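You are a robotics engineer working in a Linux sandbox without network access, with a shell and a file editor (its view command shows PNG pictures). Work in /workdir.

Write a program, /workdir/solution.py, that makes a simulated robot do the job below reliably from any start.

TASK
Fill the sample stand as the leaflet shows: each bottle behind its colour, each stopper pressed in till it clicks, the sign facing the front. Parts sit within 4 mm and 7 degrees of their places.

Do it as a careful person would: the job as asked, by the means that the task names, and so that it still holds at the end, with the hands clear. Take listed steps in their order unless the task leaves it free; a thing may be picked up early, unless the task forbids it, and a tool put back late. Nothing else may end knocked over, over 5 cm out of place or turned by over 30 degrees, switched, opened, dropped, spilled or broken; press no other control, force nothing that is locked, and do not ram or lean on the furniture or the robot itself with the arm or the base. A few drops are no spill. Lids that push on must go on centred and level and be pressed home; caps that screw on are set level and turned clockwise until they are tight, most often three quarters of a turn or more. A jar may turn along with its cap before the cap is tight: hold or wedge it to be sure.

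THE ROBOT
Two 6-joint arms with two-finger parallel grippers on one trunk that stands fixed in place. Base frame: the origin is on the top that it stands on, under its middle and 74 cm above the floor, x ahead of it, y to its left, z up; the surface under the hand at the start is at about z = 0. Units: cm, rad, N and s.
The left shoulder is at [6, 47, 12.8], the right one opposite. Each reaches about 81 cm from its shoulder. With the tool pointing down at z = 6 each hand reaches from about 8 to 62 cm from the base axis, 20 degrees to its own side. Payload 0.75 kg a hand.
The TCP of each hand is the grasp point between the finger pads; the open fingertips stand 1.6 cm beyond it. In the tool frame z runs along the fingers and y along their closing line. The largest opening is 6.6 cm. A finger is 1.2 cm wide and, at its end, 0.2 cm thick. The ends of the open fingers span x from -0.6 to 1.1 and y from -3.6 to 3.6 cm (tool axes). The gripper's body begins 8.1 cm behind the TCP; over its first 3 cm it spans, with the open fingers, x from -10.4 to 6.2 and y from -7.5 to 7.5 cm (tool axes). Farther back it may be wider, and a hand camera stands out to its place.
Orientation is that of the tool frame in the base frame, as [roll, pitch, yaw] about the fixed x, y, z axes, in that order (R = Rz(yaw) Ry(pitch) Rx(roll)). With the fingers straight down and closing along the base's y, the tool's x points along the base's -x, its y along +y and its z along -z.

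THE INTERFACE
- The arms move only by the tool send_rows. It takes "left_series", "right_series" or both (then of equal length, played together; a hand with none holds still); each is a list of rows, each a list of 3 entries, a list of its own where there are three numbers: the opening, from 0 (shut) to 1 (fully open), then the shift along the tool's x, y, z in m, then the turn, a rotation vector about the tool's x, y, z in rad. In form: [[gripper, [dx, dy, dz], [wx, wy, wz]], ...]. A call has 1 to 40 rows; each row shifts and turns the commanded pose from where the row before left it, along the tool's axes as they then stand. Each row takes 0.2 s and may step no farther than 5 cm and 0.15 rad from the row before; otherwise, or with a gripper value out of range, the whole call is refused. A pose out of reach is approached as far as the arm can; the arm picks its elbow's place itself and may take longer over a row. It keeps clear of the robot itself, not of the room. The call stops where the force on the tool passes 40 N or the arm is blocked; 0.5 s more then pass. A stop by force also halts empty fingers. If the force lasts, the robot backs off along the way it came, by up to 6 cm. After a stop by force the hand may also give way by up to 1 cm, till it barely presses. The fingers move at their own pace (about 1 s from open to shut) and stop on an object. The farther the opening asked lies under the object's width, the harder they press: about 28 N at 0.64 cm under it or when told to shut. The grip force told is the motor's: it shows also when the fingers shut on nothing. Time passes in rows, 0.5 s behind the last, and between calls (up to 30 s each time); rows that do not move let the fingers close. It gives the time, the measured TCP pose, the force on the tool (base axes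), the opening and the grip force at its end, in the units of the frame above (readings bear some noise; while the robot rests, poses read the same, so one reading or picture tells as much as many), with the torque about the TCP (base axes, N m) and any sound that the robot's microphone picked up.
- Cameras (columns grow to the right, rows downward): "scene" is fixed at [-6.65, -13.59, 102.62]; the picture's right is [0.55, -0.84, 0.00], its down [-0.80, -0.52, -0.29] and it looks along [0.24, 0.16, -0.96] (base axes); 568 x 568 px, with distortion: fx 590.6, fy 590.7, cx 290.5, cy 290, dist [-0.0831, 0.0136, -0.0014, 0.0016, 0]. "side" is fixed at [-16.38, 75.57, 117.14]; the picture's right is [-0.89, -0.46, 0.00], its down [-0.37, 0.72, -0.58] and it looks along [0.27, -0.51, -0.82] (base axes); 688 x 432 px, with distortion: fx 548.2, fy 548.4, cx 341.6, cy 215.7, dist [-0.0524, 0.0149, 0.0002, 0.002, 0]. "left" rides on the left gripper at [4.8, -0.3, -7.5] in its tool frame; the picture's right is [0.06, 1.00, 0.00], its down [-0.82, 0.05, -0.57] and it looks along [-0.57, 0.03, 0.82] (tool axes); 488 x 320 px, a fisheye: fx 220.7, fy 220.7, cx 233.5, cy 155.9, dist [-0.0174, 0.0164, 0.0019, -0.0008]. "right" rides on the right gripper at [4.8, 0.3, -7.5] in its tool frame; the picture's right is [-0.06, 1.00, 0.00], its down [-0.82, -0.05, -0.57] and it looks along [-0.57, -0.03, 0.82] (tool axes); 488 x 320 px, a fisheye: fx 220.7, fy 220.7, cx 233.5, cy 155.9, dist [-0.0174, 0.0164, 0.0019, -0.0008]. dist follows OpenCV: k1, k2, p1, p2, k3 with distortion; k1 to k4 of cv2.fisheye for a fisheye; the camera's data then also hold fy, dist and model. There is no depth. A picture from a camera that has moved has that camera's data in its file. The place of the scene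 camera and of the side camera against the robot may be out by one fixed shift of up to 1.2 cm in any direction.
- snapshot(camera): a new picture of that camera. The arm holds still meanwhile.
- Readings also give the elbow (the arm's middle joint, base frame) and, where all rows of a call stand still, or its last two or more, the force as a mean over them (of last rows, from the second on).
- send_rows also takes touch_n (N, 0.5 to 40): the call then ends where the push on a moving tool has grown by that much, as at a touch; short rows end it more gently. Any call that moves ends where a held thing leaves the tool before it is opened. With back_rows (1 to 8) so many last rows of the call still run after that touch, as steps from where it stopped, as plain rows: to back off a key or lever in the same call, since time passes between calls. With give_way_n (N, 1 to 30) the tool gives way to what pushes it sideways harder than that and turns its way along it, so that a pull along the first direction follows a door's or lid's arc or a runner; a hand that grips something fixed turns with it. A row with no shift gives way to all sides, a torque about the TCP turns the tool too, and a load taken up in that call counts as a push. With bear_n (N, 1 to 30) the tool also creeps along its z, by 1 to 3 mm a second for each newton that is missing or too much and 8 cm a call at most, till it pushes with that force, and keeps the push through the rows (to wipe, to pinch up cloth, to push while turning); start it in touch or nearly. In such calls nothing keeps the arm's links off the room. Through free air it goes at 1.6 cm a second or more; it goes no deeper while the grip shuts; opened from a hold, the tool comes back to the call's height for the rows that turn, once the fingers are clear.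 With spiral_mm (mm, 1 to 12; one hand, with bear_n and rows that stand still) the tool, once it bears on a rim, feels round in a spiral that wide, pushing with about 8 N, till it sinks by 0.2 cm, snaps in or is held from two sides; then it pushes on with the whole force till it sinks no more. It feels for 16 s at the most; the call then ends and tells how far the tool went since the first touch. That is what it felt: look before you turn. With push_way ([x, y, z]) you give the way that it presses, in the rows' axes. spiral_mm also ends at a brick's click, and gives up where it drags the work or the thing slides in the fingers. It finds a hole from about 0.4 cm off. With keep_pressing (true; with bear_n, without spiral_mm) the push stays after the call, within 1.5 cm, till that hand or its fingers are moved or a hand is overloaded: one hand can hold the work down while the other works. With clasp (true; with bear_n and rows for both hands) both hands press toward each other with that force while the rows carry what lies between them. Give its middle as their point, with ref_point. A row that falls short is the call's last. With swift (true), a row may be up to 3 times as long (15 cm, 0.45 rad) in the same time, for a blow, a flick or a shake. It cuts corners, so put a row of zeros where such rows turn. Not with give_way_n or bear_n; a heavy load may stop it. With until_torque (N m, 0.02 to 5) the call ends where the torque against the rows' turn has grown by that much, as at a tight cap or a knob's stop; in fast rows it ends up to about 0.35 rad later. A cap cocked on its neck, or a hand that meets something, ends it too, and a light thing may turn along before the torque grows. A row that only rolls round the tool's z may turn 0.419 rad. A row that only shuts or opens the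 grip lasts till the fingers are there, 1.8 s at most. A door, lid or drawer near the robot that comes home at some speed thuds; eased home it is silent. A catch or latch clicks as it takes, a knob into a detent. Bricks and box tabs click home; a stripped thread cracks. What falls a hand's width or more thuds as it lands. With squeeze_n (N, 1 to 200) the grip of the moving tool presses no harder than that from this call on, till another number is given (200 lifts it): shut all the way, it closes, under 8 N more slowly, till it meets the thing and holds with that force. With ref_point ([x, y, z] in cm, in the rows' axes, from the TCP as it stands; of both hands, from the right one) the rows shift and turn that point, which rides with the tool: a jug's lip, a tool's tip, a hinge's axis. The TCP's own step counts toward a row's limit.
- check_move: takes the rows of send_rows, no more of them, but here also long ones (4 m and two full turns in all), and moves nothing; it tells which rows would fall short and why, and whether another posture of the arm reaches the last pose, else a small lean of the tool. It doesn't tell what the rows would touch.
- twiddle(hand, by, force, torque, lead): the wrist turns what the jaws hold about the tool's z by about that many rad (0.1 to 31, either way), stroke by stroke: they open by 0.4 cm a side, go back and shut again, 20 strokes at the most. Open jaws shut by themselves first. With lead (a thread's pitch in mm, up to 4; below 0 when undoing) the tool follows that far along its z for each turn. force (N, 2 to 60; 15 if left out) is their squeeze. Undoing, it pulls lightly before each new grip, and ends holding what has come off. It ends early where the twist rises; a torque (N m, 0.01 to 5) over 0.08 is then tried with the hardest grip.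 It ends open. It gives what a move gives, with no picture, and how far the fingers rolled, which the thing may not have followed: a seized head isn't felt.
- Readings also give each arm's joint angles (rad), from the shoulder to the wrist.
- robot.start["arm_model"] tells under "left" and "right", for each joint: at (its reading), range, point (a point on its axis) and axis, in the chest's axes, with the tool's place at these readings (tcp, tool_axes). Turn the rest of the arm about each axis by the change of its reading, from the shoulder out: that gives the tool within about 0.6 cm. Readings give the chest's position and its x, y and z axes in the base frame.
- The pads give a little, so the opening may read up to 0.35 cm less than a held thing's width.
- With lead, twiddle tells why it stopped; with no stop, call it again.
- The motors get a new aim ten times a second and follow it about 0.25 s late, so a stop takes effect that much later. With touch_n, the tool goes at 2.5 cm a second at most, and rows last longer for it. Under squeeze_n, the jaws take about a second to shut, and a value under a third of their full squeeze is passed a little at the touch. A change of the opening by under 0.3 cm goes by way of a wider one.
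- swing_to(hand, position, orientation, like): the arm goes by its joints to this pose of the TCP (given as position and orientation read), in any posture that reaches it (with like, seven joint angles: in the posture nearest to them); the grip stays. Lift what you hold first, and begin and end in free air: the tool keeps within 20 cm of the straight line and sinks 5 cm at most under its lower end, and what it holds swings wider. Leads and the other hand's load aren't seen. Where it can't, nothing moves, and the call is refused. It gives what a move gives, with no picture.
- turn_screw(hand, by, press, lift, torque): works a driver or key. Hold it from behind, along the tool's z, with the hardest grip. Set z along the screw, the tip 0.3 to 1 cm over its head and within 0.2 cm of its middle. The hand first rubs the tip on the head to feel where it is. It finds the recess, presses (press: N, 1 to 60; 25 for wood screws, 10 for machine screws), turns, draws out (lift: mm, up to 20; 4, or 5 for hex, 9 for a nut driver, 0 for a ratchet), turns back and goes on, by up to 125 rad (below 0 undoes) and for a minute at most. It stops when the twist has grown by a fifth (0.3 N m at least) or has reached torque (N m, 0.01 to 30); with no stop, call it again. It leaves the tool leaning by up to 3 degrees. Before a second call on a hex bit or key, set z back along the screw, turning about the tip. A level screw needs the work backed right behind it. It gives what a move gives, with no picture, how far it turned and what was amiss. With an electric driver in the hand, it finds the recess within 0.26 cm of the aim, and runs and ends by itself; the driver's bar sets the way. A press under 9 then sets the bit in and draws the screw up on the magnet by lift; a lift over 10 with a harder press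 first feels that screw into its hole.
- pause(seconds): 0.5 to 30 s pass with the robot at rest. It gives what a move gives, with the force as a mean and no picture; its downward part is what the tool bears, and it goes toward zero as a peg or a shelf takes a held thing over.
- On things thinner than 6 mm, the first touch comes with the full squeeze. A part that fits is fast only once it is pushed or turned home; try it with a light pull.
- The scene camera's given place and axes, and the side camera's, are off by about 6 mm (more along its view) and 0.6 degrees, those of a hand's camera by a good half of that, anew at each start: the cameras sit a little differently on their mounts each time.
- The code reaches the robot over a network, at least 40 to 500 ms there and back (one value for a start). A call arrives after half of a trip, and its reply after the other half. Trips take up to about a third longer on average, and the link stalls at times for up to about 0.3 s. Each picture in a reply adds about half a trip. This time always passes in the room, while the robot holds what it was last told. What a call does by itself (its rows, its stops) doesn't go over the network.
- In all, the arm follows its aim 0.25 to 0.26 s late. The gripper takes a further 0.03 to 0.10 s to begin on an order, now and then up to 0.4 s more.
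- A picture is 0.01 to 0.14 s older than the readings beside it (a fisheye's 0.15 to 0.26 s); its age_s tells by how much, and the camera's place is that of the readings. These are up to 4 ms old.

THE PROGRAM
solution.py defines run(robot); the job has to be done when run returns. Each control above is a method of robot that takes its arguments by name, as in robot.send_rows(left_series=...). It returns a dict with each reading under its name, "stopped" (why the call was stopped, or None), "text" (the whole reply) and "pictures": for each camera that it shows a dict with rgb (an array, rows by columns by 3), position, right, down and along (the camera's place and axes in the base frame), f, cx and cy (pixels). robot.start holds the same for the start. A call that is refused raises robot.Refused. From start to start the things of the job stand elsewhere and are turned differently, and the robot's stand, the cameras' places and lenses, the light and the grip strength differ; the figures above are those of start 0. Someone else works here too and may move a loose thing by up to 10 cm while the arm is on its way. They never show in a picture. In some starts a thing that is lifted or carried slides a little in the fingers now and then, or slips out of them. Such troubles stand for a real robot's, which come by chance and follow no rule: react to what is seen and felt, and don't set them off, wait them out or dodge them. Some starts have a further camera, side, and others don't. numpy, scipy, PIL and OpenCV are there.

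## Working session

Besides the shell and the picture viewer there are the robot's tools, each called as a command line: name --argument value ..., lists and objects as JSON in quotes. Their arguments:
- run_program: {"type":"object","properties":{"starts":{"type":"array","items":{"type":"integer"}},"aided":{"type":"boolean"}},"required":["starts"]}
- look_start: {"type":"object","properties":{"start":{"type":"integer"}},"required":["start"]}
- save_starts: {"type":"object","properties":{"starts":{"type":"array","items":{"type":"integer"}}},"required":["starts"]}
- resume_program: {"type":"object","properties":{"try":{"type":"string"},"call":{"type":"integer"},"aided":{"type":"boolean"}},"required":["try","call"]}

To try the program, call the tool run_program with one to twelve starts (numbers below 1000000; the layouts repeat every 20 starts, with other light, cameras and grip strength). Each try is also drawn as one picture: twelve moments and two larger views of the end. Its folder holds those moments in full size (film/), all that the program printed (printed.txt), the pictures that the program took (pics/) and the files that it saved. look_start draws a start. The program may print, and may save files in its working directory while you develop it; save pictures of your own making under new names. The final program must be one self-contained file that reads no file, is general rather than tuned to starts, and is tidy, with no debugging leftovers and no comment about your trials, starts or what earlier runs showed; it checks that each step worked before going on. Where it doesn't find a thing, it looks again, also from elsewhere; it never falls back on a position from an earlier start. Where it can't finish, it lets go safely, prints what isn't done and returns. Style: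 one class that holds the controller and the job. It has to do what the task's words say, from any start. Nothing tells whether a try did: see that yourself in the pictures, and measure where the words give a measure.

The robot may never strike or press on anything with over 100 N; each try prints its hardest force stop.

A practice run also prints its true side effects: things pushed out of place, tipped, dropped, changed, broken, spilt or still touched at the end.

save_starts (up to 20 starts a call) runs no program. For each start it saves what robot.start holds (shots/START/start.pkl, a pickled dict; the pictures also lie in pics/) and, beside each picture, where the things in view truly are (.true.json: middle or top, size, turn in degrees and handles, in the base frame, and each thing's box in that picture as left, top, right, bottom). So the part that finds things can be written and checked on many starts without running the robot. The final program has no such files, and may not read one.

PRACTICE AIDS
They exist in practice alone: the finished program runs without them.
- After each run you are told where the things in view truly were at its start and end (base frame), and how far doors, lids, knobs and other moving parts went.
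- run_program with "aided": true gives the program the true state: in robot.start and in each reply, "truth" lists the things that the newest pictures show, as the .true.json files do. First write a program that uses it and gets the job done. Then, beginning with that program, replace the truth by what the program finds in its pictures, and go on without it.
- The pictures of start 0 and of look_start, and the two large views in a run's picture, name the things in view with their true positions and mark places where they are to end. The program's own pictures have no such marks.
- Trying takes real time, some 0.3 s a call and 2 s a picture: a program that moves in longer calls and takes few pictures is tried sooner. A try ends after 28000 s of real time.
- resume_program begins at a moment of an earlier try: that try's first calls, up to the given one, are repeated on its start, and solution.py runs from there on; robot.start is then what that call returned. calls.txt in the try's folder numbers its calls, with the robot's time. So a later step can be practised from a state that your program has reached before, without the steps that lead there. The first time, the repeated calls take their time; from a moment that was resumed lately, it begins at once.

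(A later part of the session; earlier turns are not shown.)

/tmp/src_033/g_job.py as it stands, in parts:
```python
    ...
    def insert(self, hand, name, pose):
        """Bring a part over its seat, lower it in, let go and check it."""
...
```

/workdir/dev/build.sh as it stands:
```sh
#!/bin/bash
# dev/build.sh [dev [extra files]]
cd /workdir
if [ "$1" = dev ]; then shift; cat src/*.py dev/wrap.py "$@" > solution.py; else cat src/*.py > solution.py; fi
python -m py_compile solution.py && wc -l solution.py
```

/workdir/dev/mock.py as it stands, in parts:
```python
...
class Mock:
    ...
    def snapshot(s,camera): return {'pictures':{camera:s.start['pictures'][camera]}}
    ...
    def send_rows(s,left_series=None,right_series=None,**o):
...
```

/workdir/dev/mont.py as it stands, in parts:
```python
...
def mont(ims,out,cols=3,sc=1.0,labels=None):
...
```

run_program --starts '[500,501,502,503,504,505,506,507,508,509,510,517]'

```text
start 500: the program ran to its end; ended at 857 s after 483 calls; force stops 0; side effects: none; picture: runs/033_start500/film.png
truly, at the start (base frame, cm): sample stand middle [22.5, 5.5, 2.0], turned -115.0 degrees; root bottle middle [38.9, 39.2, 4.1], turned 3.0 degrees; ginger bottle middle [24.3, 48.9, 4.1], turned 22.0 degrees; turmeric bottle middle [28.4, 29.1, 4.1], turned -13.0 degrees; galangal bottle middle [3.0, 29.1, 4.1], turned -30.0 degrees; cinnamon bottle middle [12.3, 27.1, 4.1], turned -13.0 degrees; clove bottle middle [36.7, 32.4, 4.1], turned 65.0 degrees; market sign middle [32.0, -27.0, 7.7], turned -90.0 degrees; cork stopper middle [15.2, -21.5, 2.0], turned -90.0 degrees; cork stopper middle [20.8, -21.5, 2.0], turned -90.0 degrees; cork stopper middle [15.2, -27.0, 2.0], turned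 -90.0 degrees; cork stopper middle [20.8, -27.0, 2.0], turned -90.0 degrees; cork stopper middle [15.2, -32.5, 2.0], turned -90.0 degrees; cork stopper middle [20.8, -32.5, 2.0], turned -90.0 degrees; stand leaflet middle [52.1, 3.3, 13.3], turned -88.0 degrees
truly, at the end (base frame, cm): sample stand middle [22.5, 5.5, 2.0], turned -115.0 degrees; root bottle middle [27.5, 17.6, 5.5], turned -84.0 degrees; ginger bottle middle [25.3, 12.8, 5.5], turned -80.0 degrees; turmeric bottle middle [23.0, 8.1, 5.5], turned -68.0 degrees; galangal bottle middle [21.0, 3.4, 5.5], turned -25.0 degrees; cinnamon bottle middle [18.7, -1.3, 5.5], turned -40.0 degrees; clove bottle middle [16.6, -6.1, 5.5], turned -20.0 degrees; market sign middle [25.9, 4.0, 9.3], turned -115.0 degrees; cork stopper middle [16.6, -6.1, 9.8], turned -85.0 degrees; cork stopper middle [18.7, -1.3, 9.8], turned -85.0 degrees; cork stopper middle [21.0, 3.4, 9.8], turned -85.0 degrees; cork stopper middle [23.0, 8.1, 9.8], turned -86.0 degrees; cork stopper middle [25.3, 12.8, 9.8], turned -160.0 degrees; cork stopper middle [27.5, 17.6, 9.8], turned -93.0 degrees
trouble: the right arm was stopped: out of reach
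the stand is filled

start 501: the program ran to its end; ended at 839 s after 470 calls; force stops 0; side effects: none; picture: runs/033_start501/film.png
truly, at the start (base frame, cm): sample stand middle [29.7, 1.1, 2.0], turned -96.0 degrees; root bottle middle [38.4, 45.9, 4.1], turned -26.0 degrees; ginger bottle middle [23.7, 48.6, 4.1], turned -9.0 degrees; turmeric bottle middle [28.4, 23.4, 4.1], turned -7.0 degrees; galangal bottle middle [14.6, 34.5, 4.1], turned -17.0 degrees; cinnamon bottle middle [35.0, 26.8, 4.1], turned -34.0 degrees; clove bottle middle [31.6, 35.0, 4.1], turned 45.0 degrees; market sign middle [42.0, -27.0, 7.7], turned -90.0 degrees; cork stopper middle [25.2, -21.5, 2.0], turned -90.0 degrees; cork stopper middle [30.8, -21.5, 2.0], turned -90.0 degrees; cork stopper middle [25.2, -27.0, 2.0], turned -90.0 degrees; cork stopper middle [30.8, -27.0, 2.0], turned -90.0 degrees; cork stopper middle [25.2, -32.5, 2.0], turned -90.0 degrees; cork stopper middle [30.8, -32.5, 2.0], turned -90.0 degrees; stand leaflet middle [51.4, 19.5, 13.3], turned -96.0 degrees
truly, at the end (base frame, cm): sample stand middle [29.6, 1.3, 2.0], turned -97.0 degrees; root bottle middle [30.5, 14.2, 5.5], turned -77.0 degrees; ginger bottle middle [29.8, 9.2, 5.5], turned -90.0 degrees; turmeric bottle middle [29.3, 3.9, 5.5], turned -73.0 degrees; galangal bottle middle [28.7, -1.3, 5.5], turned -174.0 degrees; cinnamon bottle middle [28.1, -6.4, 5.5], turned -105.0 degrees; clove bottle middle [27.5, -11.7, 5.5], turned 34.0 degrees; market sign middle [33.1, 0.8, 9.3], turned -97.0 degrees; cork stopper middle [27.5, -11.7, 9.8], turned -82.0 degrees; cork stopper middle [28.1, -6.4, 9.8], turned -112.0 degrees; cork stopper middle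 [28.7, -1.3, 9.8], turned -67.0 degrees; cork stopper middle [29.3, 3.9, 9.8], turned -67.0 degrees; cork stopper middle [29.8, 9.2, 9.8], turned -83.0 degrees; cork stopper middle [30.5, 14.2, 9.8], turned -51.0 degrees
the stand is filled

start 502: the program ran to its end; ended at 861 s after 352 calls; force stops 0; side effects: none; picture: runs/033_start502/film.png
truly, at the start (base frame, cm): sample stand middle [28.9, 1.0, 2.0], turned -5.0 degrees; root bottle middle [27.6, 46.4, 4.1], turned 3.0 degrees; ginger bottle middle [28.9, 39.0, 4.1], turned 9.0 degrees; turmeric bottle middle [29.0, 12.4, 4.1], turned 34.0 degrees; galangal bottle middle [21.3, 25.2, 4.1], turned -13.0 degrees; cinnamon bottle middle [41.3, 16.6, 4.1], turned -168.0 degrees; clove bottle middle [48.0, 34.2, 4.1], turned -9.0 degrees; market sign middle [47.0, -32.0, 7.7], turned -90.0 degrees; cork stopper middle [30.2, -26.5, 2.0], turned -90.0 degrees; cork stopper middle [35.8, -26.5, 2.0], turned -90.0 degrees; cork stopper middle [30.2, -32.0, 2.0], turned -90.0 degrees; cork stopper middle [35.8, -32.0, 2.0], turned -90.0 degrees; cork stopper middle [30.2, -37.5, 2.0], turned -90.0 degrees; cork stopper middle [35.8, -37.5, 2.0], turned -90.0 degrees; stand leaflet middle [64.3, -2.9, 13.3], turned -86.0 degrees
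truly, at the end (base frame, cm): sample stand middle [28.7, 1.2, 2.0], turned -4.0 degrees; root bottle middle [15.8, 1.5, 5.5], turned -30.0 degrees; ginger bottle middle [20.9, 1.2, 5.5], turned 6.0 degrees; turmeric bottle middle [26.1, 0.7, 5.5], turned 75.0 degrees; galangal bottle middle [31.3, 0.4, 5.5], turned 28.0 degrees; cinnamon bottle middle [36.5, 0.1, 5.5], turned -127.0 degrees; clove bottle middle [41.7, -0.3, 5.5], turned -13.0 degrees; market sign middle [29.0, 4.8, 9.3], turned -4.0 degrees; cork stopper middle [41.7, -0.3, 9.8], turned -79.0 degrees; cork stopper middle [36.5, 0.1, 9.8], turned -79.0 degrees; cork stopper middle [31.3, 0.4, 9.8], turned -94.0 degrees; cork stopper middle [26.1, 0.7, 9.8], turned -124.0 degrees; cork stopper middle [20.9, 1.2, 9.8], turned -79.0 degrees; cork stopper middle [15.8, 1.5, 9.8], turned -110.0 degrees
the stand is filled

start 503: the program ran to its end; ended at 703 s after 365 calls; force stops 0; side effects: none; picture: runs/033_start503/film.png
truly, at the start (base frame, cm): sample stand middle [30.7, 2.4, 2.0], turned 130.0 degrees; root bottle middle [38.9, 45.1, 4.1], turned -3.0 degrees; ginger bottle middle [26.1, 38.0, 4.1], turned -34.0 degrees; turmeric bottle middle [42.7, 27.5, 4.1], turned 0.0 degrees; galangal bottle middle [33.1, 38.2, 4.1], turned -22.0 degrees; cinnamon bottle middle [31.0, 26.4, 4.1], turned -19.0 degrees; clove bottle middle [40.2, 36.9, 4.1], turned 7.0 degrees; market sign middle [47.0, -32.0, 7.7], turned -90.0 degrees; cork stopper middle [30.2, -26.5, 2.0], turned -90.0 degrees; cork stopper middle [35.8, -26.5, 2.0], turned -90.0 degrees; cork stopper middle [30.2, -32.0, 2.0], turned -90.0 degrees; cork stopper middle [35.8, -32.0, 2.0], turned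 -90.0 degrees; cork stopper middle [30.2, -37.5, 2.0], turned -90.0 degrees; cork stopper middle [35.8, -37.5, 2.0], turned -90.0 degrees; stand leaflet middle [58.7, 14.5, 13.3], turned -96.0 degrees
truly, at the end (base frame, cm): sample stand middle [30.7, 2.4, 2.0], turned 130.0 degrees; root bottle middle [39.6, -7.2, 5.5], turned -23.0 degrees; ginger bottle middle [36.3, -3.3, 5.5], turned -69.0 degrees; turmeric bottle middle [32.9, 0.7, 5.5], turned -35.0 degrees; galangal bottle middle [29.6, 4.8, 5.5], turned -71.0 degrees; cinnamon bottle middle [26.2, 8.8, 5.5], turned -38.0 degrees; clove bottle middle [22.9, 12.7, 5.5], turned -44.0 degrees; market sign middle [28.0, 0.1, 9.3], turned 130.0 degrees; cork stopper middle [22.9, 12.7, 9.8], turned 10.0 degrees; cork stopper middle [26.2, 8.8, 9.8], turned -20.0 degrees; cork stopper middle [29.6, 4.8, 9.8], turned -5.0 degrees; cork stopper middle [32.9, 0.7, 9.8], turned -5.0 degrees; cork stopper middle [36.3, -3.3, 9.8], turned -5.0 degrees; cork stopper middle [39.6, -7.2, 9.8], turned -65.0 degrees
the stand is filled

start 504: the program ran to its end; ended at 1317 s after 740 calls; force stops 0; side effects: none; picture: runs/033_start504/film.png
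truly, at the start (base frame, cm): sample stand middle [37.1, -1.3, 2.0], turned 48.0 degrees; root bottle middle [44.2, 41.0, 4.1], turned -178.0 degrees; ginger bottle middle [23.2, 39.5, 4.1], turned -7.0 degrees; turmeric bottle middle [49.5, 23.7, 4.1], turned -13.0 degrees; galangal bottle middle [17.4, 30.2, 4.1], turned -6.0 degrees; cinnamon bottle middle [29.5, 19.6, 4.1], turned 28.0 degrees; clove bottle middle [43.4, 34.7, 4.1], turned 32.0 degrees; market sign middle [47.0, -32.0, 7.7], turned -90.0 degrees; cork stopper middle [30.2, -26.5, 2.0], turned -90.0 degrees; cork stopper middle [35.8, -26.5, 2.0], turned -90.0 degrees; cork stopper middle [30.2, -32.0, 2.0], turned -90.0 degrees; cork stopper middle [35.8, -32.0, 2.0], turned -90.0 degrees; cork stopper middle [30.2, -37.5, 2.0], turned -90.0 degrees; cork stopper middle [35.8, -37.5, 2.0], turned -90.0 degrees; stand leaflet middle [64.4, 6.7, 13.3], turned -93.0 degrees
truly, at the end (base frame, cm): sample stand middle [36.9, -1.0, 2.0], turned 49.0 degrees; root bottle middle [29.0, -11.2, 5.5], turned 158.0 degrees; ginger bottle middle [32.4, -7.3, 5.5], turned -4.0 degrees; turmeric bottle middle [35.7, -3.4, 5.5], turned -53.0 degrees; galangal bottle middle [39.1, 0.6, 5.5], turned -47.0 degrees; cinnamon bottle middle [42.5, 4.5, 5.5], turned -26.0 degrees; clove bottle middle [45.9, 8.4, 5.5], turned -38.0 degrees; market sign middle [34.2, 1.3, 9.3], turned 49.0 degrees; cork stopper middle [45.9, 8.4, 9.8], turned -124.0 degrees; cork stopper middle [42.5, 4.5, 9.8], turned -39.0 degrees; cork stopper middle [39.1, 0.6, 9.8], turned -55.0 degrees; cork stopper middle [35.7, -3.4, 9.8], turned -102.0 degrees; cork stopper middle [32.4, -7.3, 9.8], turned -51.0 degrees; cork stopper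 middle [29.0, -11.2, 9.8], turned -116.0 degrees
trouble: sign does not go in
trouble: sign does not go in
trouble: the right hand does not come to rest on its mark
trouble: sign does not go in
the stand is filled

start 505: the program ran to its end; ended at 777 s after 419 calls; force stops 0; side effects: none; picture: runs/033_start505/film.png
truly, at the start (base frame, cm): sample stand middle [28.6, 6.7, 2.0], turned -4.0 degrees; root bottle middle [40.0, 55.5, 4.1], turned 34.0 degrees; ginger bottle middle [28.9, 53.3, 4.1], turned -16.0 degrees; turmeric bottle middle [36.9, 28.5, 4.1], turned -28.0 degrees; galangal bottle middle [20.3, 41.3, 4.1], turned 31.0 degrees; cinnamon bottle middle [19.7, 28.6, 4.1], turned -6.0 degrees; clove bottle middle [52.5, 36.3, 4.1], turned 13.0 degrees; market sign middle [47.0, -22.0, 7.7], turned -90.0 degrees; cork stopper middle [30.2, -16.5, 2.0], turned -90.0 degrees; cork stopper middle [35.8, -16.5, 2.0], turned -90.0 degrees; cork stopper middle [30.2, -22.0, 2.0], turned -90.0 degrees; cork stopper middle [35.8, -22.0, 2.0], turned -90.0 degrees; cork stopper middle [30.2, -27.5, 2.0], turned -90.0 degrees; cork stopper middle [35.8, -27.5, 2.0], turned -90.0 degrees; stand leaflet middle [64.6, 5.5, 13.3], turned -86.0 degrees
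truly, at the end (base frame, cm): sample stand middle [28.6, 6.7, 2.0], turned -4.0 degrees; root bottle middle [15.6, 7.1, 5.5], turned -60.0 degrees; ginger bottle middle [20.9, 6.7, 5.5], turned -65.0 degrees; turmeric bottle middle [26.1, 6.3, 5.5], turned -32.0 degrees; galangal bottle middle [31.2, 5.9, 5.5], turned 28.0 degrees; cinnamon bottle middle [36.4, 5.5, 5.5], turned 36.0 degrees; clove bottle middle [41.7, 5.1, 5.5], turned 24.0 degrees; market sign middle [28.8, 10.2, 9.3], turned -4.0 degrees; cork stopper middle [41.7, 5.1, 9.8], turned -34.0 degrees; cork stopper middle [36.4, 5.5, 9.8], turned -141.0 degrees; cork stopper middle [31.2, 5.9, 9.8], turned -109.0 degrees; cork stopper middle [26.1, 6.3, 9.8], turned -109.0 degrees; cork stopper middle [20.9, 6.7, 9.8], turned -109.0 degrees; cork stopper middle [15.6, 7.1, 9.8], turned -34.0 degrees
the stand is filled

start 506: the program ran to its end; ended at 1195 s after 555 calls; force stops 0; side effects: none; picture: runs/033_start506/film.png
truly, at the start (base frame, cm): sample stand middle [33.4, 2.4, 2.0], turned 48.0 degrees; root bottle middle [49.1, 42.9, 4.1], turned 80.0 degrees; ginger bottle middle [21.5, 41.5, 4.1], turned 3.0 degrees; turmeric bottle middle [40.5, 28.1, 4.1], turned 40.0 degrees; galangal bottle middle [24.5, 32.3, 4.1], turned -108.0 degrees; cinnamon bottle middle [33.9, 26.8, 4.1], turned -46.0 degrees; clove bottle middle [38.0, 35.7, 4.1], turned 175.0 degrees; market sign middle [47.0, -32.0, 7.7], turned -90.0 degrees; cork stopper middle [30.2, -26.5, 2.0], turned -90.0 degrees; cork stopper middle [35.8, -26.5, 2.0], turned -90.0 degrees; cork stopper middle [30.2, -32.0, 2.0], turned -90.0 degrees; cork stopper middle [35.8, -32.0, 2.0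], turned -90.0 degrees; cork stopper middle [30.2, -37.5, 2.0], turned -90.0 degrees; cork stopper middle [35.8, -37.5, 2.0], turned -90.0 degrees; stand leaflet middle [64.1, 1.8, 13.3], turned -86.0 degrees
truly, at the end (base frame, cm): sample stand middle [33.2, 2.6, 2.0], turned 48.0 degrees; root bottle middle [25.0, -7.6, 5.5], turned 7.0 degrees; ginger bottle middle [28.4, -3.6, 5.5], turned 130.0 degrees; turmeric bottle middle [32.0, 0.1, 5.5], turned -106.0 degrees; galangal bottle middle [35.5, 4.1, 5.5], turned -178.0 degrees; cinnamon bottle middle [38.9, 8.0, 5.5], turned -117.0 degrees; clove bottle middle [42.3, 11.8, 5.5], turned -83.0 degrees; market sign middle [30.5, 5.1, 9.3], turned 48.0 degrees; cork stopper middle [42.3, 11.8, 9.8], turned -139.0 degrees; cork stopper middle [38.9, 8.0, 9.8], turned -106.0 degrees; cork stopper middle [35.5, 4.1, 9.8], turned -39.0 degrees; cork stopper middle [32.0, 0.1, 9.8], turned -89.0 degrees; cork stopper middle [28.4, -3.6, 9.8], turned -8.0 degrees; cork stopper middle [25.0, -7.6, 9.8], turned -87.0 degrees
trouble: black has slipped out of the fingers
trouble: stopper 2 has slipped out of the fingers
trouble: the seat of stopper 2 cannot be made out
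trouble: the seat of stopper 2 cannot be made out
trouble: the right arm was stopped: out of reach
trouble: the right arm was stopped: out of reach
trouble: the right arm was stopped: out of reach
trouble: the right arm was stopped: out of reach
the stand is filled

start 507: the program ran to its end; ended at 903 s after 490 calls; force stops 0; side effects: none; picture: runs/033_start507/film.png
truly, at the start (base frame, cm): sample stand middle [27.3, 13.9, 2.0], turned -86.0 degrees; root bottle middle [41.3, 53.4, 4.1], turned 3.0 degrees; ginger bottle middle [15.8, 58.1, 4.1], turned -10.0 degrees; turmeric bottle middle [34.3, 38.7, 4.1], turned 0.0 degrees; galangal bottle middle [20.1, 35.3, 4.1], turned -19.0 degrees; cinnamon bottle middle [23.0, 44.0, 4.1], turned 2.0 degrees; clove bottle middle [30.8, 45.1, 4.1], turned -157.0 degrees; market sign middle [42.0, -17.0, 7.7], turned -90.0 degrees; cork stopper middle [25.2, -11.5, 2.0], turned -90.0 degrees; cork stopper middle [30.8, -11.5, 2.0], turned -90.0 degrees; cork stopper middle [25.2, -17.0, 2.0], turned -90.0 degrees; cork stopper middle [30.8, -17.0, 2.0], turned -90.0 degrees; cork stopper middle [25.2, -22.5, 2.0], turned -90.0 degrees; cork stopper middle [30.8, -22.5, 2.0], turned -90.0 degrees; stand leaflet middle [53.9, 24.4, 13.3], turned -100.0 degrees
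truly, at the end (base frame, cm): sample stand middle [27.3, 13.9, 2.0], turned -86.0 degrees; root bottle middle [25.9, 26.9, 5.5], turned -52.0 degrees; ginger bottle middle [26.3, 21.7, 5.5], turned -126.0 degrees; turmeric bottle middle [26.5, 16.4, 5.5], turned -56.0 degrees; galangal bottle middle [26.9, 11.3, 5.5], turned -59.0 degrees; cinnamon bottle middle [27.3, 6.0, 5.5], turned -69.0 degrees; clove bottle middle [27.6, 0.8, 5.5], turned 132.0 degrees; market sign middle [30.9, 14.1, 9.3], turned -86.0 degrees; cork stopper middle [27.6, 0.8, 9.8], turned -87.0 degrees; cork stopper middle [27.3, 6.0, 9.8], turned -72.0 degrees; cork stopper middle [26.9, 11.3, 9.8], turned -54.0 degrees; cork stopper middle [26.5, 16.4, 9.8], turned -43.0 degrees; cork stopper middle [26.3, 21.7, 9.8], turned -12.0 degrees; cork stopper middle [25.9, 26.9, 9.8], turned -27.0 degrees
the stand is filled

start 508: the program ran to its end; ended at 788 s after 443 calls; force stops 0; side effects: none; picture: runs/033_start508/film.png
truly, at the start (base frame, cm): sample stand middle [25.8, 5.8, 2.0], turned -97.0 degrees; root bottle middle [37.4, 54.3, 4.1], turned 17.0 degrees; ginger bottle middle [25.5, 53.8, 4.1], turned -6.0 degrees; turmeric bottle middle [28.1, 37.7, 4.1], turned -6.0 degrees; galangal bottle middle [8.8, 33.4, 4.1], turned 40.0 degrees; cinnamon bottle middle [18.3, 35.8, 4.1], turned -11.0 degrees; clove bottle middle [22.7, 43.5, 4.1], turned -84.0 degrees; market sign middle [37.0, -22.0, 7.7], turned -90.0 degrees; cork stopper middle [20.2, -16.5, 2.0], turned -90.0 degrees; cork stopper middle [25.8, -16.5, 2.0], turned -90.0 degrees; cork stopper middle [20.2, -22.0, 2.0], turned -90.0 degrees; cork stopper middle [25.8, -22.0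, 2.0], turned -90.0 degrees; cork stopper middle [20.2, -27.5, 2.0], turned -90.0 degrees; cork stopper middle [25.8, -27.5, 2.0], turned -90.0 degrees; stand leaflet middle [51.5, 23.4, 13.3], turned -83.0 degrees
truly, at the end (base frame, cm): sample stand middle [25.8, 5.8, 2.0], turned -97.0 degrees; root bottle middle [26.9, 18.7, 5.5], turned -50.0 degrees; ginger bottle middle [26.1, 13.6, 5.5], turned -103.0 degrees; turmeric bottle middle [25.5, 8.5, 5.5], turned -58.0 degrees; galangal bottle middle [24.9, 3.4, 5.5], turned 3.0 degrees; cinnamon bottle middle [24.3, -1.9, 5.5], turned -169.0 degrees; clove bottle middle [23.6, -7.1, 5.5], turned -89.0 degrees; market sign middle [29.4, 5.4, 9.3], turned -97.0 degrees; cork stopper middle [23.6, -7.1, 9.8], turned -67.0 degrees; cork stopper middle [24.3, -1.9, 9.8], turned -99.0 degrees; cork stopper middle [24.9, 3.4, 9.8], turned -82.0 degrees; cork stopper middle [25.5, 8.5, 9.8], turned -97.0 degrees; cork stopper middle [26.1, 13.6, 9.8], turned -112.0 degrees; cork stopper middle [26.9, 18.7, 9.8], turned 158.0 degrees
the stand is filled

start 509: the program ran to its end; ended at 790 s after 413 calls; force stops 0; side effects: none; picture: runs/033_start509/film.png
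truly, at the start (base frame, cm): sample stand middle [30.7, -11.7, 2.0], turned 144.0 degrees; root bottle middle [43.2, 27.8, 4.1], turned -21.0 degrees; ginger bottle middle [20.1, 37.3, 4.1], turned 37.0 degrees; turmeric bottle middle [33.5, 19.7, 4.1], turned -39.0 degrees; galangal bottle middle [15.7, 26.5, 4.1], turned 80.0 degrees; cinnamon bottle middle [37.3, 6.0, 4.1], turned -157.0 degrees; clove bottle middle [35.0, 32.8, 4.1], turned 4.0 degrees; market sign middle [42.0, -37.0, 7.7], turned -90.0 degrees; cork stopper middle [25.2, -31.5, 2.0], turned -90.0 degrees; cork stopper middle [30.8, -31.5, 2.0], turned -90.0 degrees; cork stopper middle [25.2, -37.0, 2.0], turned -90.0 degrees; cork stopper middle [30.8, -37.0, 2.0], turned -90.0 degrees; cork stopper middle [25.2, -42.5, 2.0], turned -90.0 degrees; cork stopper middle [30.8, -42.5, 2.0], turned -90.0 degrees; stand leaflet middle [59.4, -2.5, 13.3], turned -90.0 degrees
truly, at the end (base frame, cm): sample stand middle [30.7, -11.7, 2.0], turned 144.0 degrees; root bottle middle [41.7, -18.8, 5.5], turned 140.0 degrees; ginger bottle middle [37.4, -15.6, 5.5], turned -149.0 degrees; turmeric bottle middle [33.2, -12.6, 5.5], turned -91.0 degrees; galangal bottle middle [28.9, -9.7, 5.5], turned 59.0 degrees; cinnamon bottle middle [24.7, -6.6, 5.5], turned -165.0 degrees; clove bottle middle [20.5, -3.7, 5.5], turned -32.0 degrees; market sign middle [28.6, -14.6, 9.3], turned 145.0 degrees; cork stopper middle [20.5, -3.7, 9.8], turned -20.0 degrees; cork stopper middle [24.7, -6.6, 9.8], turned -50.0 degrees; cork stopper middle [28.9, -9.7, 9.8], turned -5.0 degrees; cork stopper middle [33.2, -12.6, 9.8], turned -51.0 degrees; cork stopper middle [37.4, -15.6, 9.8], turned -5.0 degrees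; cork stopper middle [41.7, -18.8, 9.8], turned -140.0 degrees
the stand is filled

start 510: the program ran to its end; ended at 1246 s after 486 calls; force stops 0; side effects: none; picture: runs/033_start510/film.png
truly, at the start (base frame, cm): sample stand middle [31.9, 17.4, 2.0], turned 19.0 degrees; root bottle middle [48.7, 56.2, 4.1], turned -47.0 degrees; ginger bottle middle [22.7, 52.0, 4.1], turned -1.0 degrees; turmeric bottle middle [26.0, 32.3, 4.1], turned -24.0 degrees; galangal bottle middle [42.4, 34.4, 4.1], turned -15.0 degrees; cinnamon bottle middle [35.1, 41.0, 4.1], turned -32.0 degrees; clove bottle middle [40.1, 50.8, 4.1], turned 27.0 degrees; market sign middle [47.0, -17.0, 7.7], turned -90.0 degrees; cork stopper middle [30.2, -11.5, 2.0], turned -90.0 degrees; cork stopper middle [35.8, -11.5, 2.0], turned -90.0 degrees; cork stopper middle [30.2, -17.0, 2.0], turned -90.0 degrees; cork stopper middle [35.8, -17.0, 2.0], turned -90.0 degrees; cork stopper middle [30.2, -22.5, 2.0], turned -90.0 degrees; cork stopper middle [35.8, -22.5, 2.0], turned -90.0 degrees; stand leaflet middle [64.5, 19.9, 13.3], turned -92.0 degrees
truly, at the end (base frame, cm): sample stand middle [31.9, 17.4, 2.0], turned 19.0 degrees; root bottle middle [19.8, 12.7, 5.5], turned -130.0 degrees; ginger bottle middle [24.7, 14.3, 5.5], turned -28.0 degrees; turmeric bottle middle [29.6, 16.0, 5.5], turned 113.0 degrees; galangal bottle middle [34.5, 17.7, 5.5], turned 3.0 degrees; cinnamon bottle middle [39.5, 19.4, 5.5], turned -28.0 degrees; clove bottle middle [44.5, 20.9, 5.5], turned 32.0 degrees; market sign middle [30.7, 20.8, 9.3], turned 19.0 degrees; cork stopper middle [44.5, 20.9, 9.8], turned -26.0 degrees; cork stopper middle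 [39.5, 19.4, 9.8], turned -24.0 degrees; cork stopper middle [34.5, 17.7, 9.8], turned -48.0 degrees; cork stopper middle [29.6, 16.0, 9.8], turned -80.0 degrees; cork stopper middle [24.7, 14.3, 9.8], turned -49.0 degrees; cork stopper middle [19.8, 12.7, 9.8], turned -26.0 degrees
trouble: orange has slipped out of the fingers
trouble: orange has slipped out of the fingers
the stand is filled

start 517: the program ran to its end; ended at 1025 s after 472 calls; force stops 0; side effects: none; picture: runs/033_start517/film.png
truly, at the start (base frame, cm): sample stand middle [35.6, 4.4, 2.0], turned -111.0 degrees; root bottle middle [50.3, 49.7, 4.1], turned -14.0 degrees; ginger bottle middle [19.7, 42.0, 4.1], turned -32.0 degrees; turmeric bottle middle [33.5, 25.5, 4.1], turned 8.0 degrees; galangal bottle middle [35.4, 32.0, 4.1], turned 4.0 degrees; cinnamon bottle middle [19.0, 27.0, 4.1], turned 153.0 degrees; clove bottle middle [41.9, 36.5, 4.1], turned 108.0 degrees; market sign middle [47.0, -27.0, 7.7], turned -90.0 degrees; cork stopper middle [30.2, -21.5, 2.0], turned -90.0 degrees; cork stopper middle [35.8, -21.5, 2.0], turned -90.0 degrees; cork stopper middle [30.2, -27.0, 2.0], turned -90.0 degrees; cork stopper middle [35.8, -27.0, 2.0], turned -90.0 degrees; cork stopper middle [30.2, -32.5, 2.0], turned -90.0 degrees; cork stopper middle [35.8, -32.5, 2.0], turned -90.0 degrees; stand leaflet middle [62.9, 20.6, 13.3], turned -102.0 degrees
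truly, at the end (base frame, cm): sample stand middle [35.1, 5.1, 2.0], turned -113.0 degrees; root bottle middle [39.7, 17.3, 5.5], turned -53.0 degrees; ginger bottle middle [37.7, 12.6, 5.5], turned -116.0 degrees; turmeric bottle middle [35.7, 7.8, 5.5], turned -15.0 degrees; galangal bottle middle [33.7, 3.0, 5.5], turned -79.0 degrees; cinnamon bottle middle [31.6, -1.8, 5.5], turned 102.0 degrees; clove bottle middle [29.6, -6.5, 5.5], turned 31.0 degrees; market sign middle [38.7, 3.6, 9.3], turned -113.0 degrees; cork stopper middle [29.6, -6.5, 9.8], turned -83.0 degrees; cork stopper middle [31.6, -1.8, 9.8], turned -100.0 degrees; cork stopper middle [33.7, 3.0, 9.8], turned -38.0 degrees; cork stopper middle [35.7, 7.8, 9.8], turned -9.0 degrees; cork stopper middle [37.7, 12.6, 9.8], turned -91.0 degrees; cork stopper middle [39.7, 17.3, 9.8], turned -121.0 degrees
the stand is filled
```

```bash
cd /workdir; cp solution.py /tmp/good_033.py; wc -l runs/033_start504/calls.txt; sed -n '1,6p' runs/033_start504/calls.txt | cut -c1-250; ls runs/033_start504; ls runs/033_start504/pics | wc -l
```

```text
740 runs/033_start504/calls.txt
1 7.0 s send_rows
2 13.8 s send_rows
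3 13.9 s snapshot
4 24.2 s snapshot
5 24.9 s snapshot
6 32.7 s send_rows
calls.txt
film
film.png
pics
printed.txt
solution.py
428
```

View /workdir/runs/033_start504/film.png

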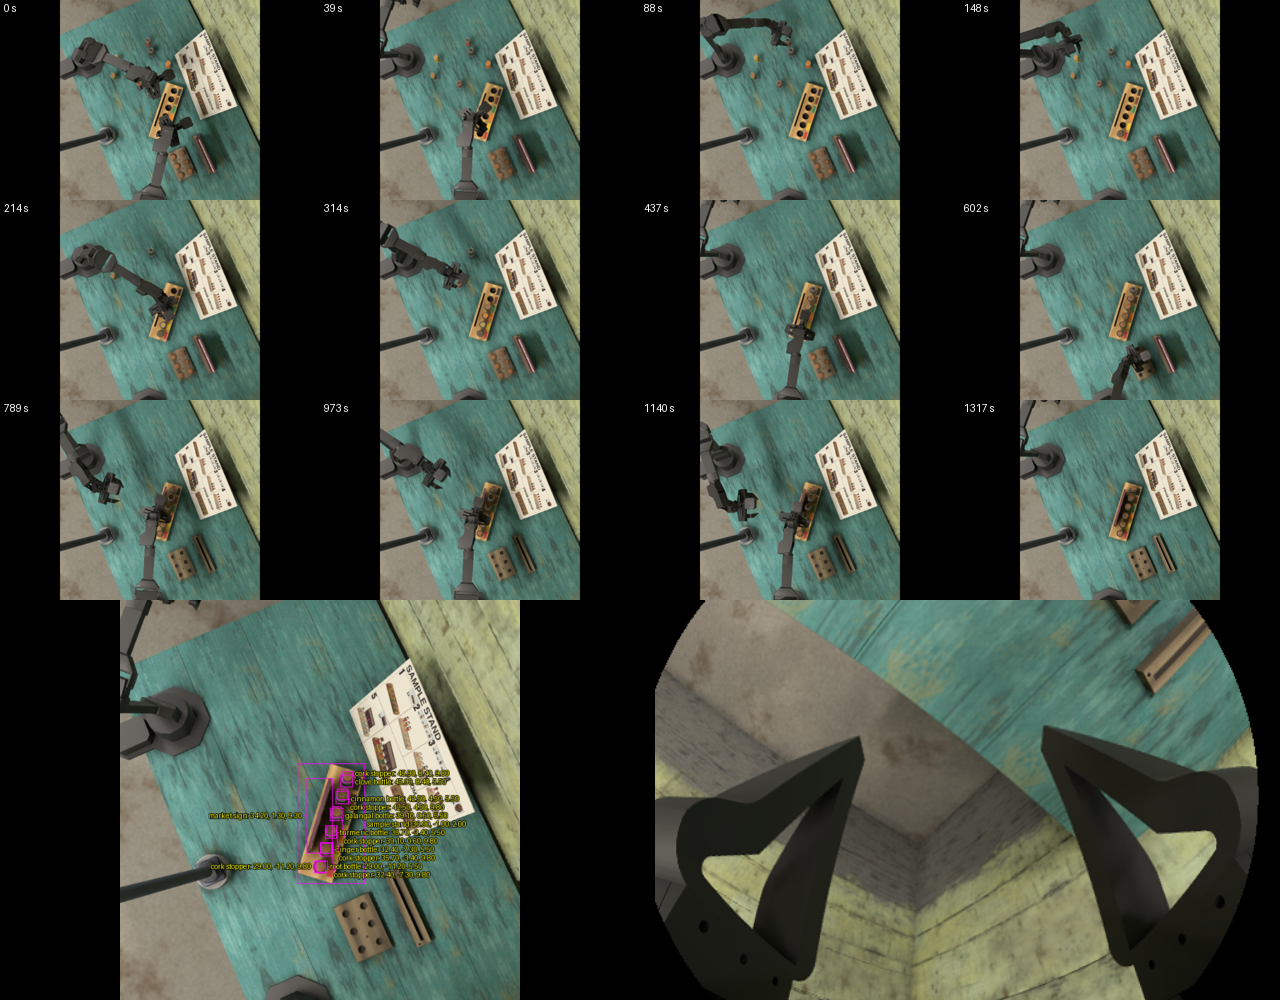

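```bash
cd /workdir; dev/build.sh dev
```

```text
1990 solution.py
```

run_program --starts '[504,506,500]' --aided true

```text
start 504: the program ran to its end; ended at 829 s after 412 calls; force stops 0; side effects: none; picture: runs/034_start504/film.png
truly, at the start (base frame, cm): sample stand middle [37.1, -1.3, 2.0], turned 48.0 degrees; root bottle middle [44.2, 41.0, 4.1], turned -178.0 degrees; ginger bottle middle [23.2, 39.5, 4.1], turned -7.0 degrees; turmeric bottle middle [49.5, 23.7, 4.1], turned -13.0 degrees; galangal bottle middle [17.4, 30.2, 4.1], turned -6.0 degrees; cinnamon bottle middle [29.5, 19.6, 4.1], turned 28.0 degrees; clove bottle middle [43.4, 34.7, 4.1], turned 32.0 degrees; market sign middle [47.0, -32.0, 7.7], turned -90.0 degrees; cork stopper middle [30.2, -26.5, 2.0], turned -90.0 degrees; cork stopper middle [35.8, -26.5, 2.0], turned -90.0 degrees; cork stopper middle [30.2, -32.0, 2.0], turned -90.0 degrees; cork stopper middle [35.8, -32.0, 2.0], turned -90.0 degrees; cork stopper middle [30.2, -37.5, 2.0], turned -90.0 degrees; cork stopper middle [35.8, -37.5, 2.0], turned -90.0 degrees; stand leaflet middle [64.4, 6.7, 13.3], turned -93.0 degrees
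truly, at the end (base frame, cm): sample stand middle [36.9, -1.0, 2.0], turned 49.0 degrees; root bottle middle [28.9, -11.2, 5.5], turned 166.0 degrees; ginger bottle middle [32.3, -7.4, 5.5], turned -8.0 degrees; turmeric bottle middle [35.7, -3.4, 5.5], turned -52.0 degrees; galangal bottle middle [39.1, 0.5, 5.5], turned -26.0 degrees; cinnamon bottle middle [42.5, 4.5, 5.5], turned -27.0 degrees; clove bottle middle [46.0, 8.3, 5.5], turned -53.0 degrees; market sign middle [34.2, 1.4, 9.3], turned 49.0 degrees; cork stopper middle [46.0, 8.3, 9.8], turned -124.0 degrees; cork stopper middle [42.5, 4.5, 9.8], turned -40.0 degrees; cork stopper middle [39.1, 0.5, 9.8], turned -52.0 degrees; cork stopper middle [35.7, -3.4, 9.8], turned -101.0 degrees; cork stopper middle [32.3, -7.4, 9.8], turned -52.0 degrees; cork stopper middle [28.9, -11.2, 9.8], turned -101.0 degrees
the stand is filled
troubles 0 pics 93 calls 413 real 1182 cpu 69

start 506: the program ran to its end; ended at 1116 s after 522 calls; force stops 0; side effects: none; picture: runs/034_start506/film.png
truly, at the start (base frame, cm): sample stand middle [33.4, 2.4, 2.0], turned 48.0 degrees; root bottle middle [49.1, 42.9, 4.1], turned 80.0 degrees; ginger bottle middle [21.5, 41.5, 4.1], turned 3.0 degrees; turmeric bottle middle [40.5, 28.1, 4.1], turned 40.0 degrees; galangal bottle middle [24.5, 32.3, 4.1], turned -108.0 degrees; cinnamon bottle middle [33.9, 26.8, 4.1], turned -46.0 degrees; clove bottle middle [38.0, 35.7, 4.1], turned 175.0 degrees; market sign middle [47.0, -32.0, 7.7], turned -90.0 degrees; cork stopper middle [30.2, -26.5, 2.0], turned -90.0 degrees; cork stopper middle [35.8, -26.5, 2.0], turned -90.0 degrees; cork stopper middle [30.2, -32.0, 2.0], turned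 -90.0 degrees; cork stopper middle [35.8, -32.0, 2.0], turned -90.0 degrees; cork stopper middle [30.2, -37.5, 2.0], turned -90.0 degrees; cork stopper middle [35.8, -37.5, 2.0], turned -90.0 degrees; stand leaflet middle [64.1, 1.8, 13.3], turned -86.0 degrees
truly, at the end (base frame, cm): sample stand middle [33.4, 2.4, 2.0], turned 48.0 degrees; root bottle middle [25.1, -7.7, 5.5], turned 8.0 degrees; ginger bottle middle [28.6, -3.8, 5.5], turned 127.0 degrees; turmeric bottle middle [32.1, 0.1, 5.5], turned -108.0 degrees; galangal bottle middle [35.6, 4.0, 5.5], turned 179.0 degrees; cinnamon bottle middle [39.1, 7.8, 5.5], turned -114.0 degrees; clove bottle middle [42.5, 11.6, 5.5], turned 89.0 degrees; market sign middle [30.6, 4.7, 9.3], turned 48.0 degrees; cork stopper middle [42.5, 11.6, 9.8], turned -130.0 degrees; cork stopper middle [39.1, 7.8, 9.8], turned -102.0 degrees; cork stopper middle [35.6, 4.0, 9.8], turned -87.0 degrees; cork stopper middle [32.1, 0.1, 9.8], turned -87.0 degrees; cork stopper middle [28.6, -3.8, 9.8], turned -41.0 degrees; cork stopper middle [25.1, -7.7, 9.8], turned -117.0 degrees
the stand is filled
troubles 0 pics 126 calls 523 real 1574 cpu 95

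start 500: the program ran to its end; ended at 848 s after 450 calls; force stops 0; side effects: none; picture: runs/034_start500/film.png
truly, at the start (base frame, cm): sample stand middle [22.5, 5.5, 2.0], turned -115.0 degrees; root bottle middle [38.9, 39.2, 4.1], turned 3.0 degrees; ginger bottle middle [24.3, 48.9, 4.1], turned 22.0 degrees; turmeric bottle middle [28.4, 29.1, 4.1], turned -13.0 degrees; galangal bottle middle [3.0, 29.1, 4.1], turned -30.0 degrees; cinnamon bottle middle [12.3, 27.1, 4.1], turned -13.0 degrees; clove bottle middle [36.7, 32.4, 4.1], turned 65.0 degrees; market sign middle [32.0, -27.0, 7.7], turned -90.0 degrees; cork stopper middle [15.2, -21.5, 2.0], turned -90.0 degrees; cork stopper middle [20.8, -21.5, 2.0], turned -90.0 degrees; cork stopper middle [15.2, -27.0, 2.0], turned -90.0 degrees; cork stopper middle [20.8, -27.0, 2.0], turned -90.0 degrees; cork stopper middle [15.2, -32.5, 2.0], turned -90.0 degrees; cork stopper middle [20.8, -32.5, 2.0], turned -90.0 degrees; stand leaflet middle [52.1, 3.3, 13.3], turned -88.0 degrees
truly, at the end (base frame, cm): sample stand middle [22.5, 5.5, 2.0], turned -115.0 degrees; root bottle middle [27.5, 17.5, 5.5], turned -82.0 degrees; ginger bottle middle [25.3, 12.9, 5.5], turned -64.0 degrees; turmeric bottle middle [23.1, 8.1, 5.5], turned -69.0 degrees; galangal bottle middle [20.9, 3.3, 5.5], turned -26.0 degrees; cinnamon bottle middle [18.7, -1.5, 5.5], turned -40.0 degrees; clove bottle middle [16.6, -6.1, 5.5], turned -20.0 degrees; market sign middle [25.8, 4.0, 9.3], turned -115.0 degrees; cork stopper middle [16.6, -6.1, 9.8], turned -85.0 degrees; cork stopper middle [18.7, -1.5, 9.8], turned -86.0 degrees; cork stopper middle [20.9, 3.3, 9.8], turned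 -85.0 degrees; cork stopper middle [23.1, 8.1, 9.8], turned -86.0 degrees; cork stopper middle [25.3, 12.9, 9.8], turned 4.0 degrees; cork stopper middle [27.5, 17.5, 9.8], turned -108.0 degrees
the stand is filled
troubles 0 pics 93 calls 451 real 1166 cpu 75
```

```bash
cd /workdir; cp /tmp/good_033.py solution.py; awk '$2>690 && $2<830' runs/033_start504/calls.txt | awk '{printf "%s:%s%s ", $1, $2, ($4=="snapshot"?"p":"")}'; echo; ls runs/033_start504/pics/*.png | sed 's/.*\///; s/.png//' | awk -F_ '$1>385' | tr '\n' ' '; cat runs/033_start504/pics/$(ls runs/033_start504/pics | grep json | tail -1)
```

```text
364:690.6 365:692.6 366:694.6 367:694.7p 368:697.1 369:698.5 370:700.7 371:705.1 372:705.4p 373:707.7 374:709.7 375:711.7 376:711.8p 377:714.2 378:716.4 379:718.2 380:719.2 381:720.4 382:722.6 383:722.8p 384:731.7 385:737.4 386:737.5p 387:741.8 388:743.8 389:745.8 390:747.8 391:747.9p 392:750.8 393:752.2 394:753.6 395:755.8 396:761.5 397:767.8 398:767.9p 399:768.3p 400:770.5 401:772.5 402:774.5 403:776.5 404:778.5 405:778.5p 406:779.0p 407:781.4 408:781.5p 409:781.9p 410:784.2 411:786.2 412:786.3p 413:786.8p 414:789.2 415:791.1 416:793.1 417:795.1 418:795.2p 419:795.7p 420:797.9 421:799.9 422:802.0 423:802.0p 424:802.6p 425:805.1 426:806.1 427:807.9 428:808.0p 429:808.5p 430:810.8 431:812.9 432:812.9p 433:813.4p 434:815.7 435:817.7 436:819.7 437:821.6 438:821.7p 439:822.5p 440:824.7 441:826.7 442:828.7 
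389_right 394_right 406_left 411_left 416_left 421_left 428_left 431_right 437_right 444_left 445_right 451_left 452_right 454_left 455_right 458_left 459_right 465_left 466_right 470_left 471_right 475_left 476_right 479_left 480_right 485_left 486_right 492_left 493_right 498_left 499_right 502_left 503_right 507_left 508_right 513_left 514_right 519_left 520_right 526_left 527_right 531_left 532_right 536_left 537_right 542_left 543_right 548_left 549_right 554_left 555_right 560_left 561_right 566_left 567_right 573_left 574_right 579_left 580_right 584_left 585_right 591_left 592_right 597_left 598_right 601_left 602_right 606_left 607_right 612_left 613_right 617_left 618_right 623_left 624_right 630_left 631_right 635_left 636_right 641_left 642_right 648_left 649_right 653_left 654_right 659_left 660_right 662_left 663_right 669_left 670_right 676_left 677_right 681_left 682_right 684_left 685_right 690_left 691_right 696_left 697_right 701_left 702_right 707_left 708_right 713_left 714_right 716_left 717_right 721_left 722_right 727_left 728_right 733_left 734_right 736_left 737_right 741_left 742_right 746_left 747_right 751_left 752_right 758_left 764_left 767_left 777_right 778_left 784_right 785_left 793_right 794_left {"position": [44.51, 14.16, 25.19], "right": [0.8117, -0.5835, -0.0288], "down": [-0.175, -0.2897, 0.941], "along": [-0.5573, -0.7587, -0.3373], "f": 220.7, "cx": 233.5, "cy": 155.9, "fy": 220.7, "dist": [-0.0174, 0.0164, 0.0019, -0.0008], "model": "fisheye", "age_s": 0.18}
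```

```bash
cd /workdir; cat dev/mont.py; python - <<'E'
import sys,cv2; sys.path.insert(0,'dev'); from mont import mont
N=['437_right','444_left','445_right','470_left','471_right','475_left','476_right','531_left','532_right','612_left','751_left','752_right']
mont([cv2.imread(f'runs/033_start504/pics/{n}.png') for n in N],'v/a.png',3,1.0,N)
E
```

```text
import sys,cv2,numpy as np
def mont(ims,out,cols=3,sc=1.0,labels=None):
    ims=[cv2.imread(i) if isinstance(i,str) else i for i in ims]
    ims=[cv2.resize(i,None,fx=sc,fy=sc,interpolation=cv2.INTER_CUBIC if sc>1 else cv2.INTER_AREA) for i in ims]
    h=max(i.shape[0] for i in ims); w=max(i.shape[1] for i in ims)
    rows=(len(ims)+cols-1)//cols
    W=np.zeros((rows*h,cols*w,3),np.uint8)
    for k,i in enumerate(ims):
        y,x=(k//cols)*h,(k%cols)*w
        W[y:y+i.shape[0],x:x+i.shape[1]]=i
        if labels: cv2.putText(W,str(labels[k]),(x+3,y+14),0,0.45,(255,255,255),1,cv2.LINE_AA)
    cv2.imwrite(out,W)
if __name__=='__main__':
    f=sys.argv[4:]
    mont(f,sys.argv[1],int(sys.argv[2]),float(sys.argv[3]),[a.split('/')[-1][:-4] for a in f])
```

View /workdir/v/a.png

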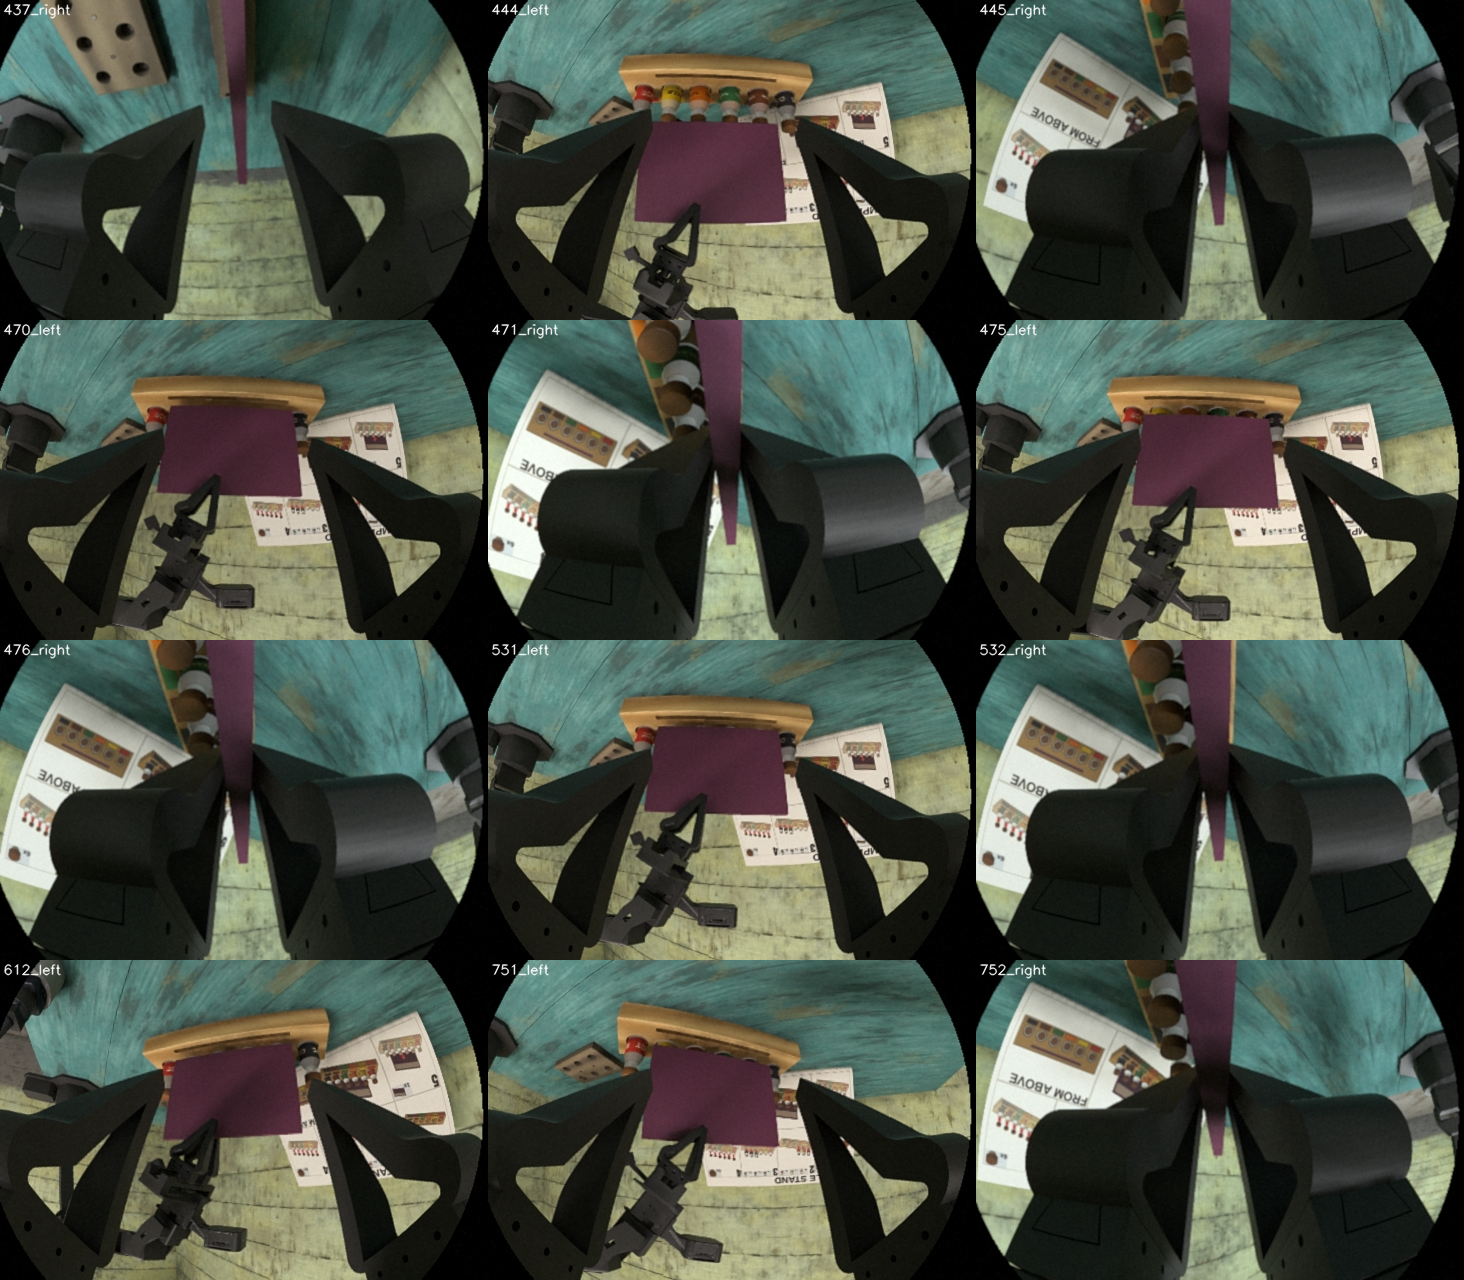

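```bash
cd /workdir; cat > solution.py <<'E'
import numpy as np, pickle
def run(robot):
    def show(tag):
        r=robot.snapshot(camera='left'); T={t['name']:t for t in r['truth']}
        s,g=T['sample stand'],T['market sign']; a=np.radians(s['yaw']); R=np.array([[np.cos(a),np.sin(a),0],[-np.sin(a),np.cos(a),0],[0,0,1]])
        print(tag,np.round(R@np.subtract(g['centre'],s['centre'])-(0,3.61,0),2),s,g,r['right_position'],r['right_orientation'],r['right_wrist_force'])
        return r
    r=show('before')
    from scipy.spatial.transform import Rotation
    Rm=Rotation.from_euler('xyz',r['right_orientation']).as_matrix(); d=(Rm.T@[0,0,-0.004]).tolist()
    for k in range(2):
        r=robot.send_rows(right_series=[[0,d,[0,0,0]]]*8,touch_n=4); print(r['text'][-400:].split('\n')[-1]); show('after'); robot.snapshot(camera='right')
E
```

```text
(no output)
```

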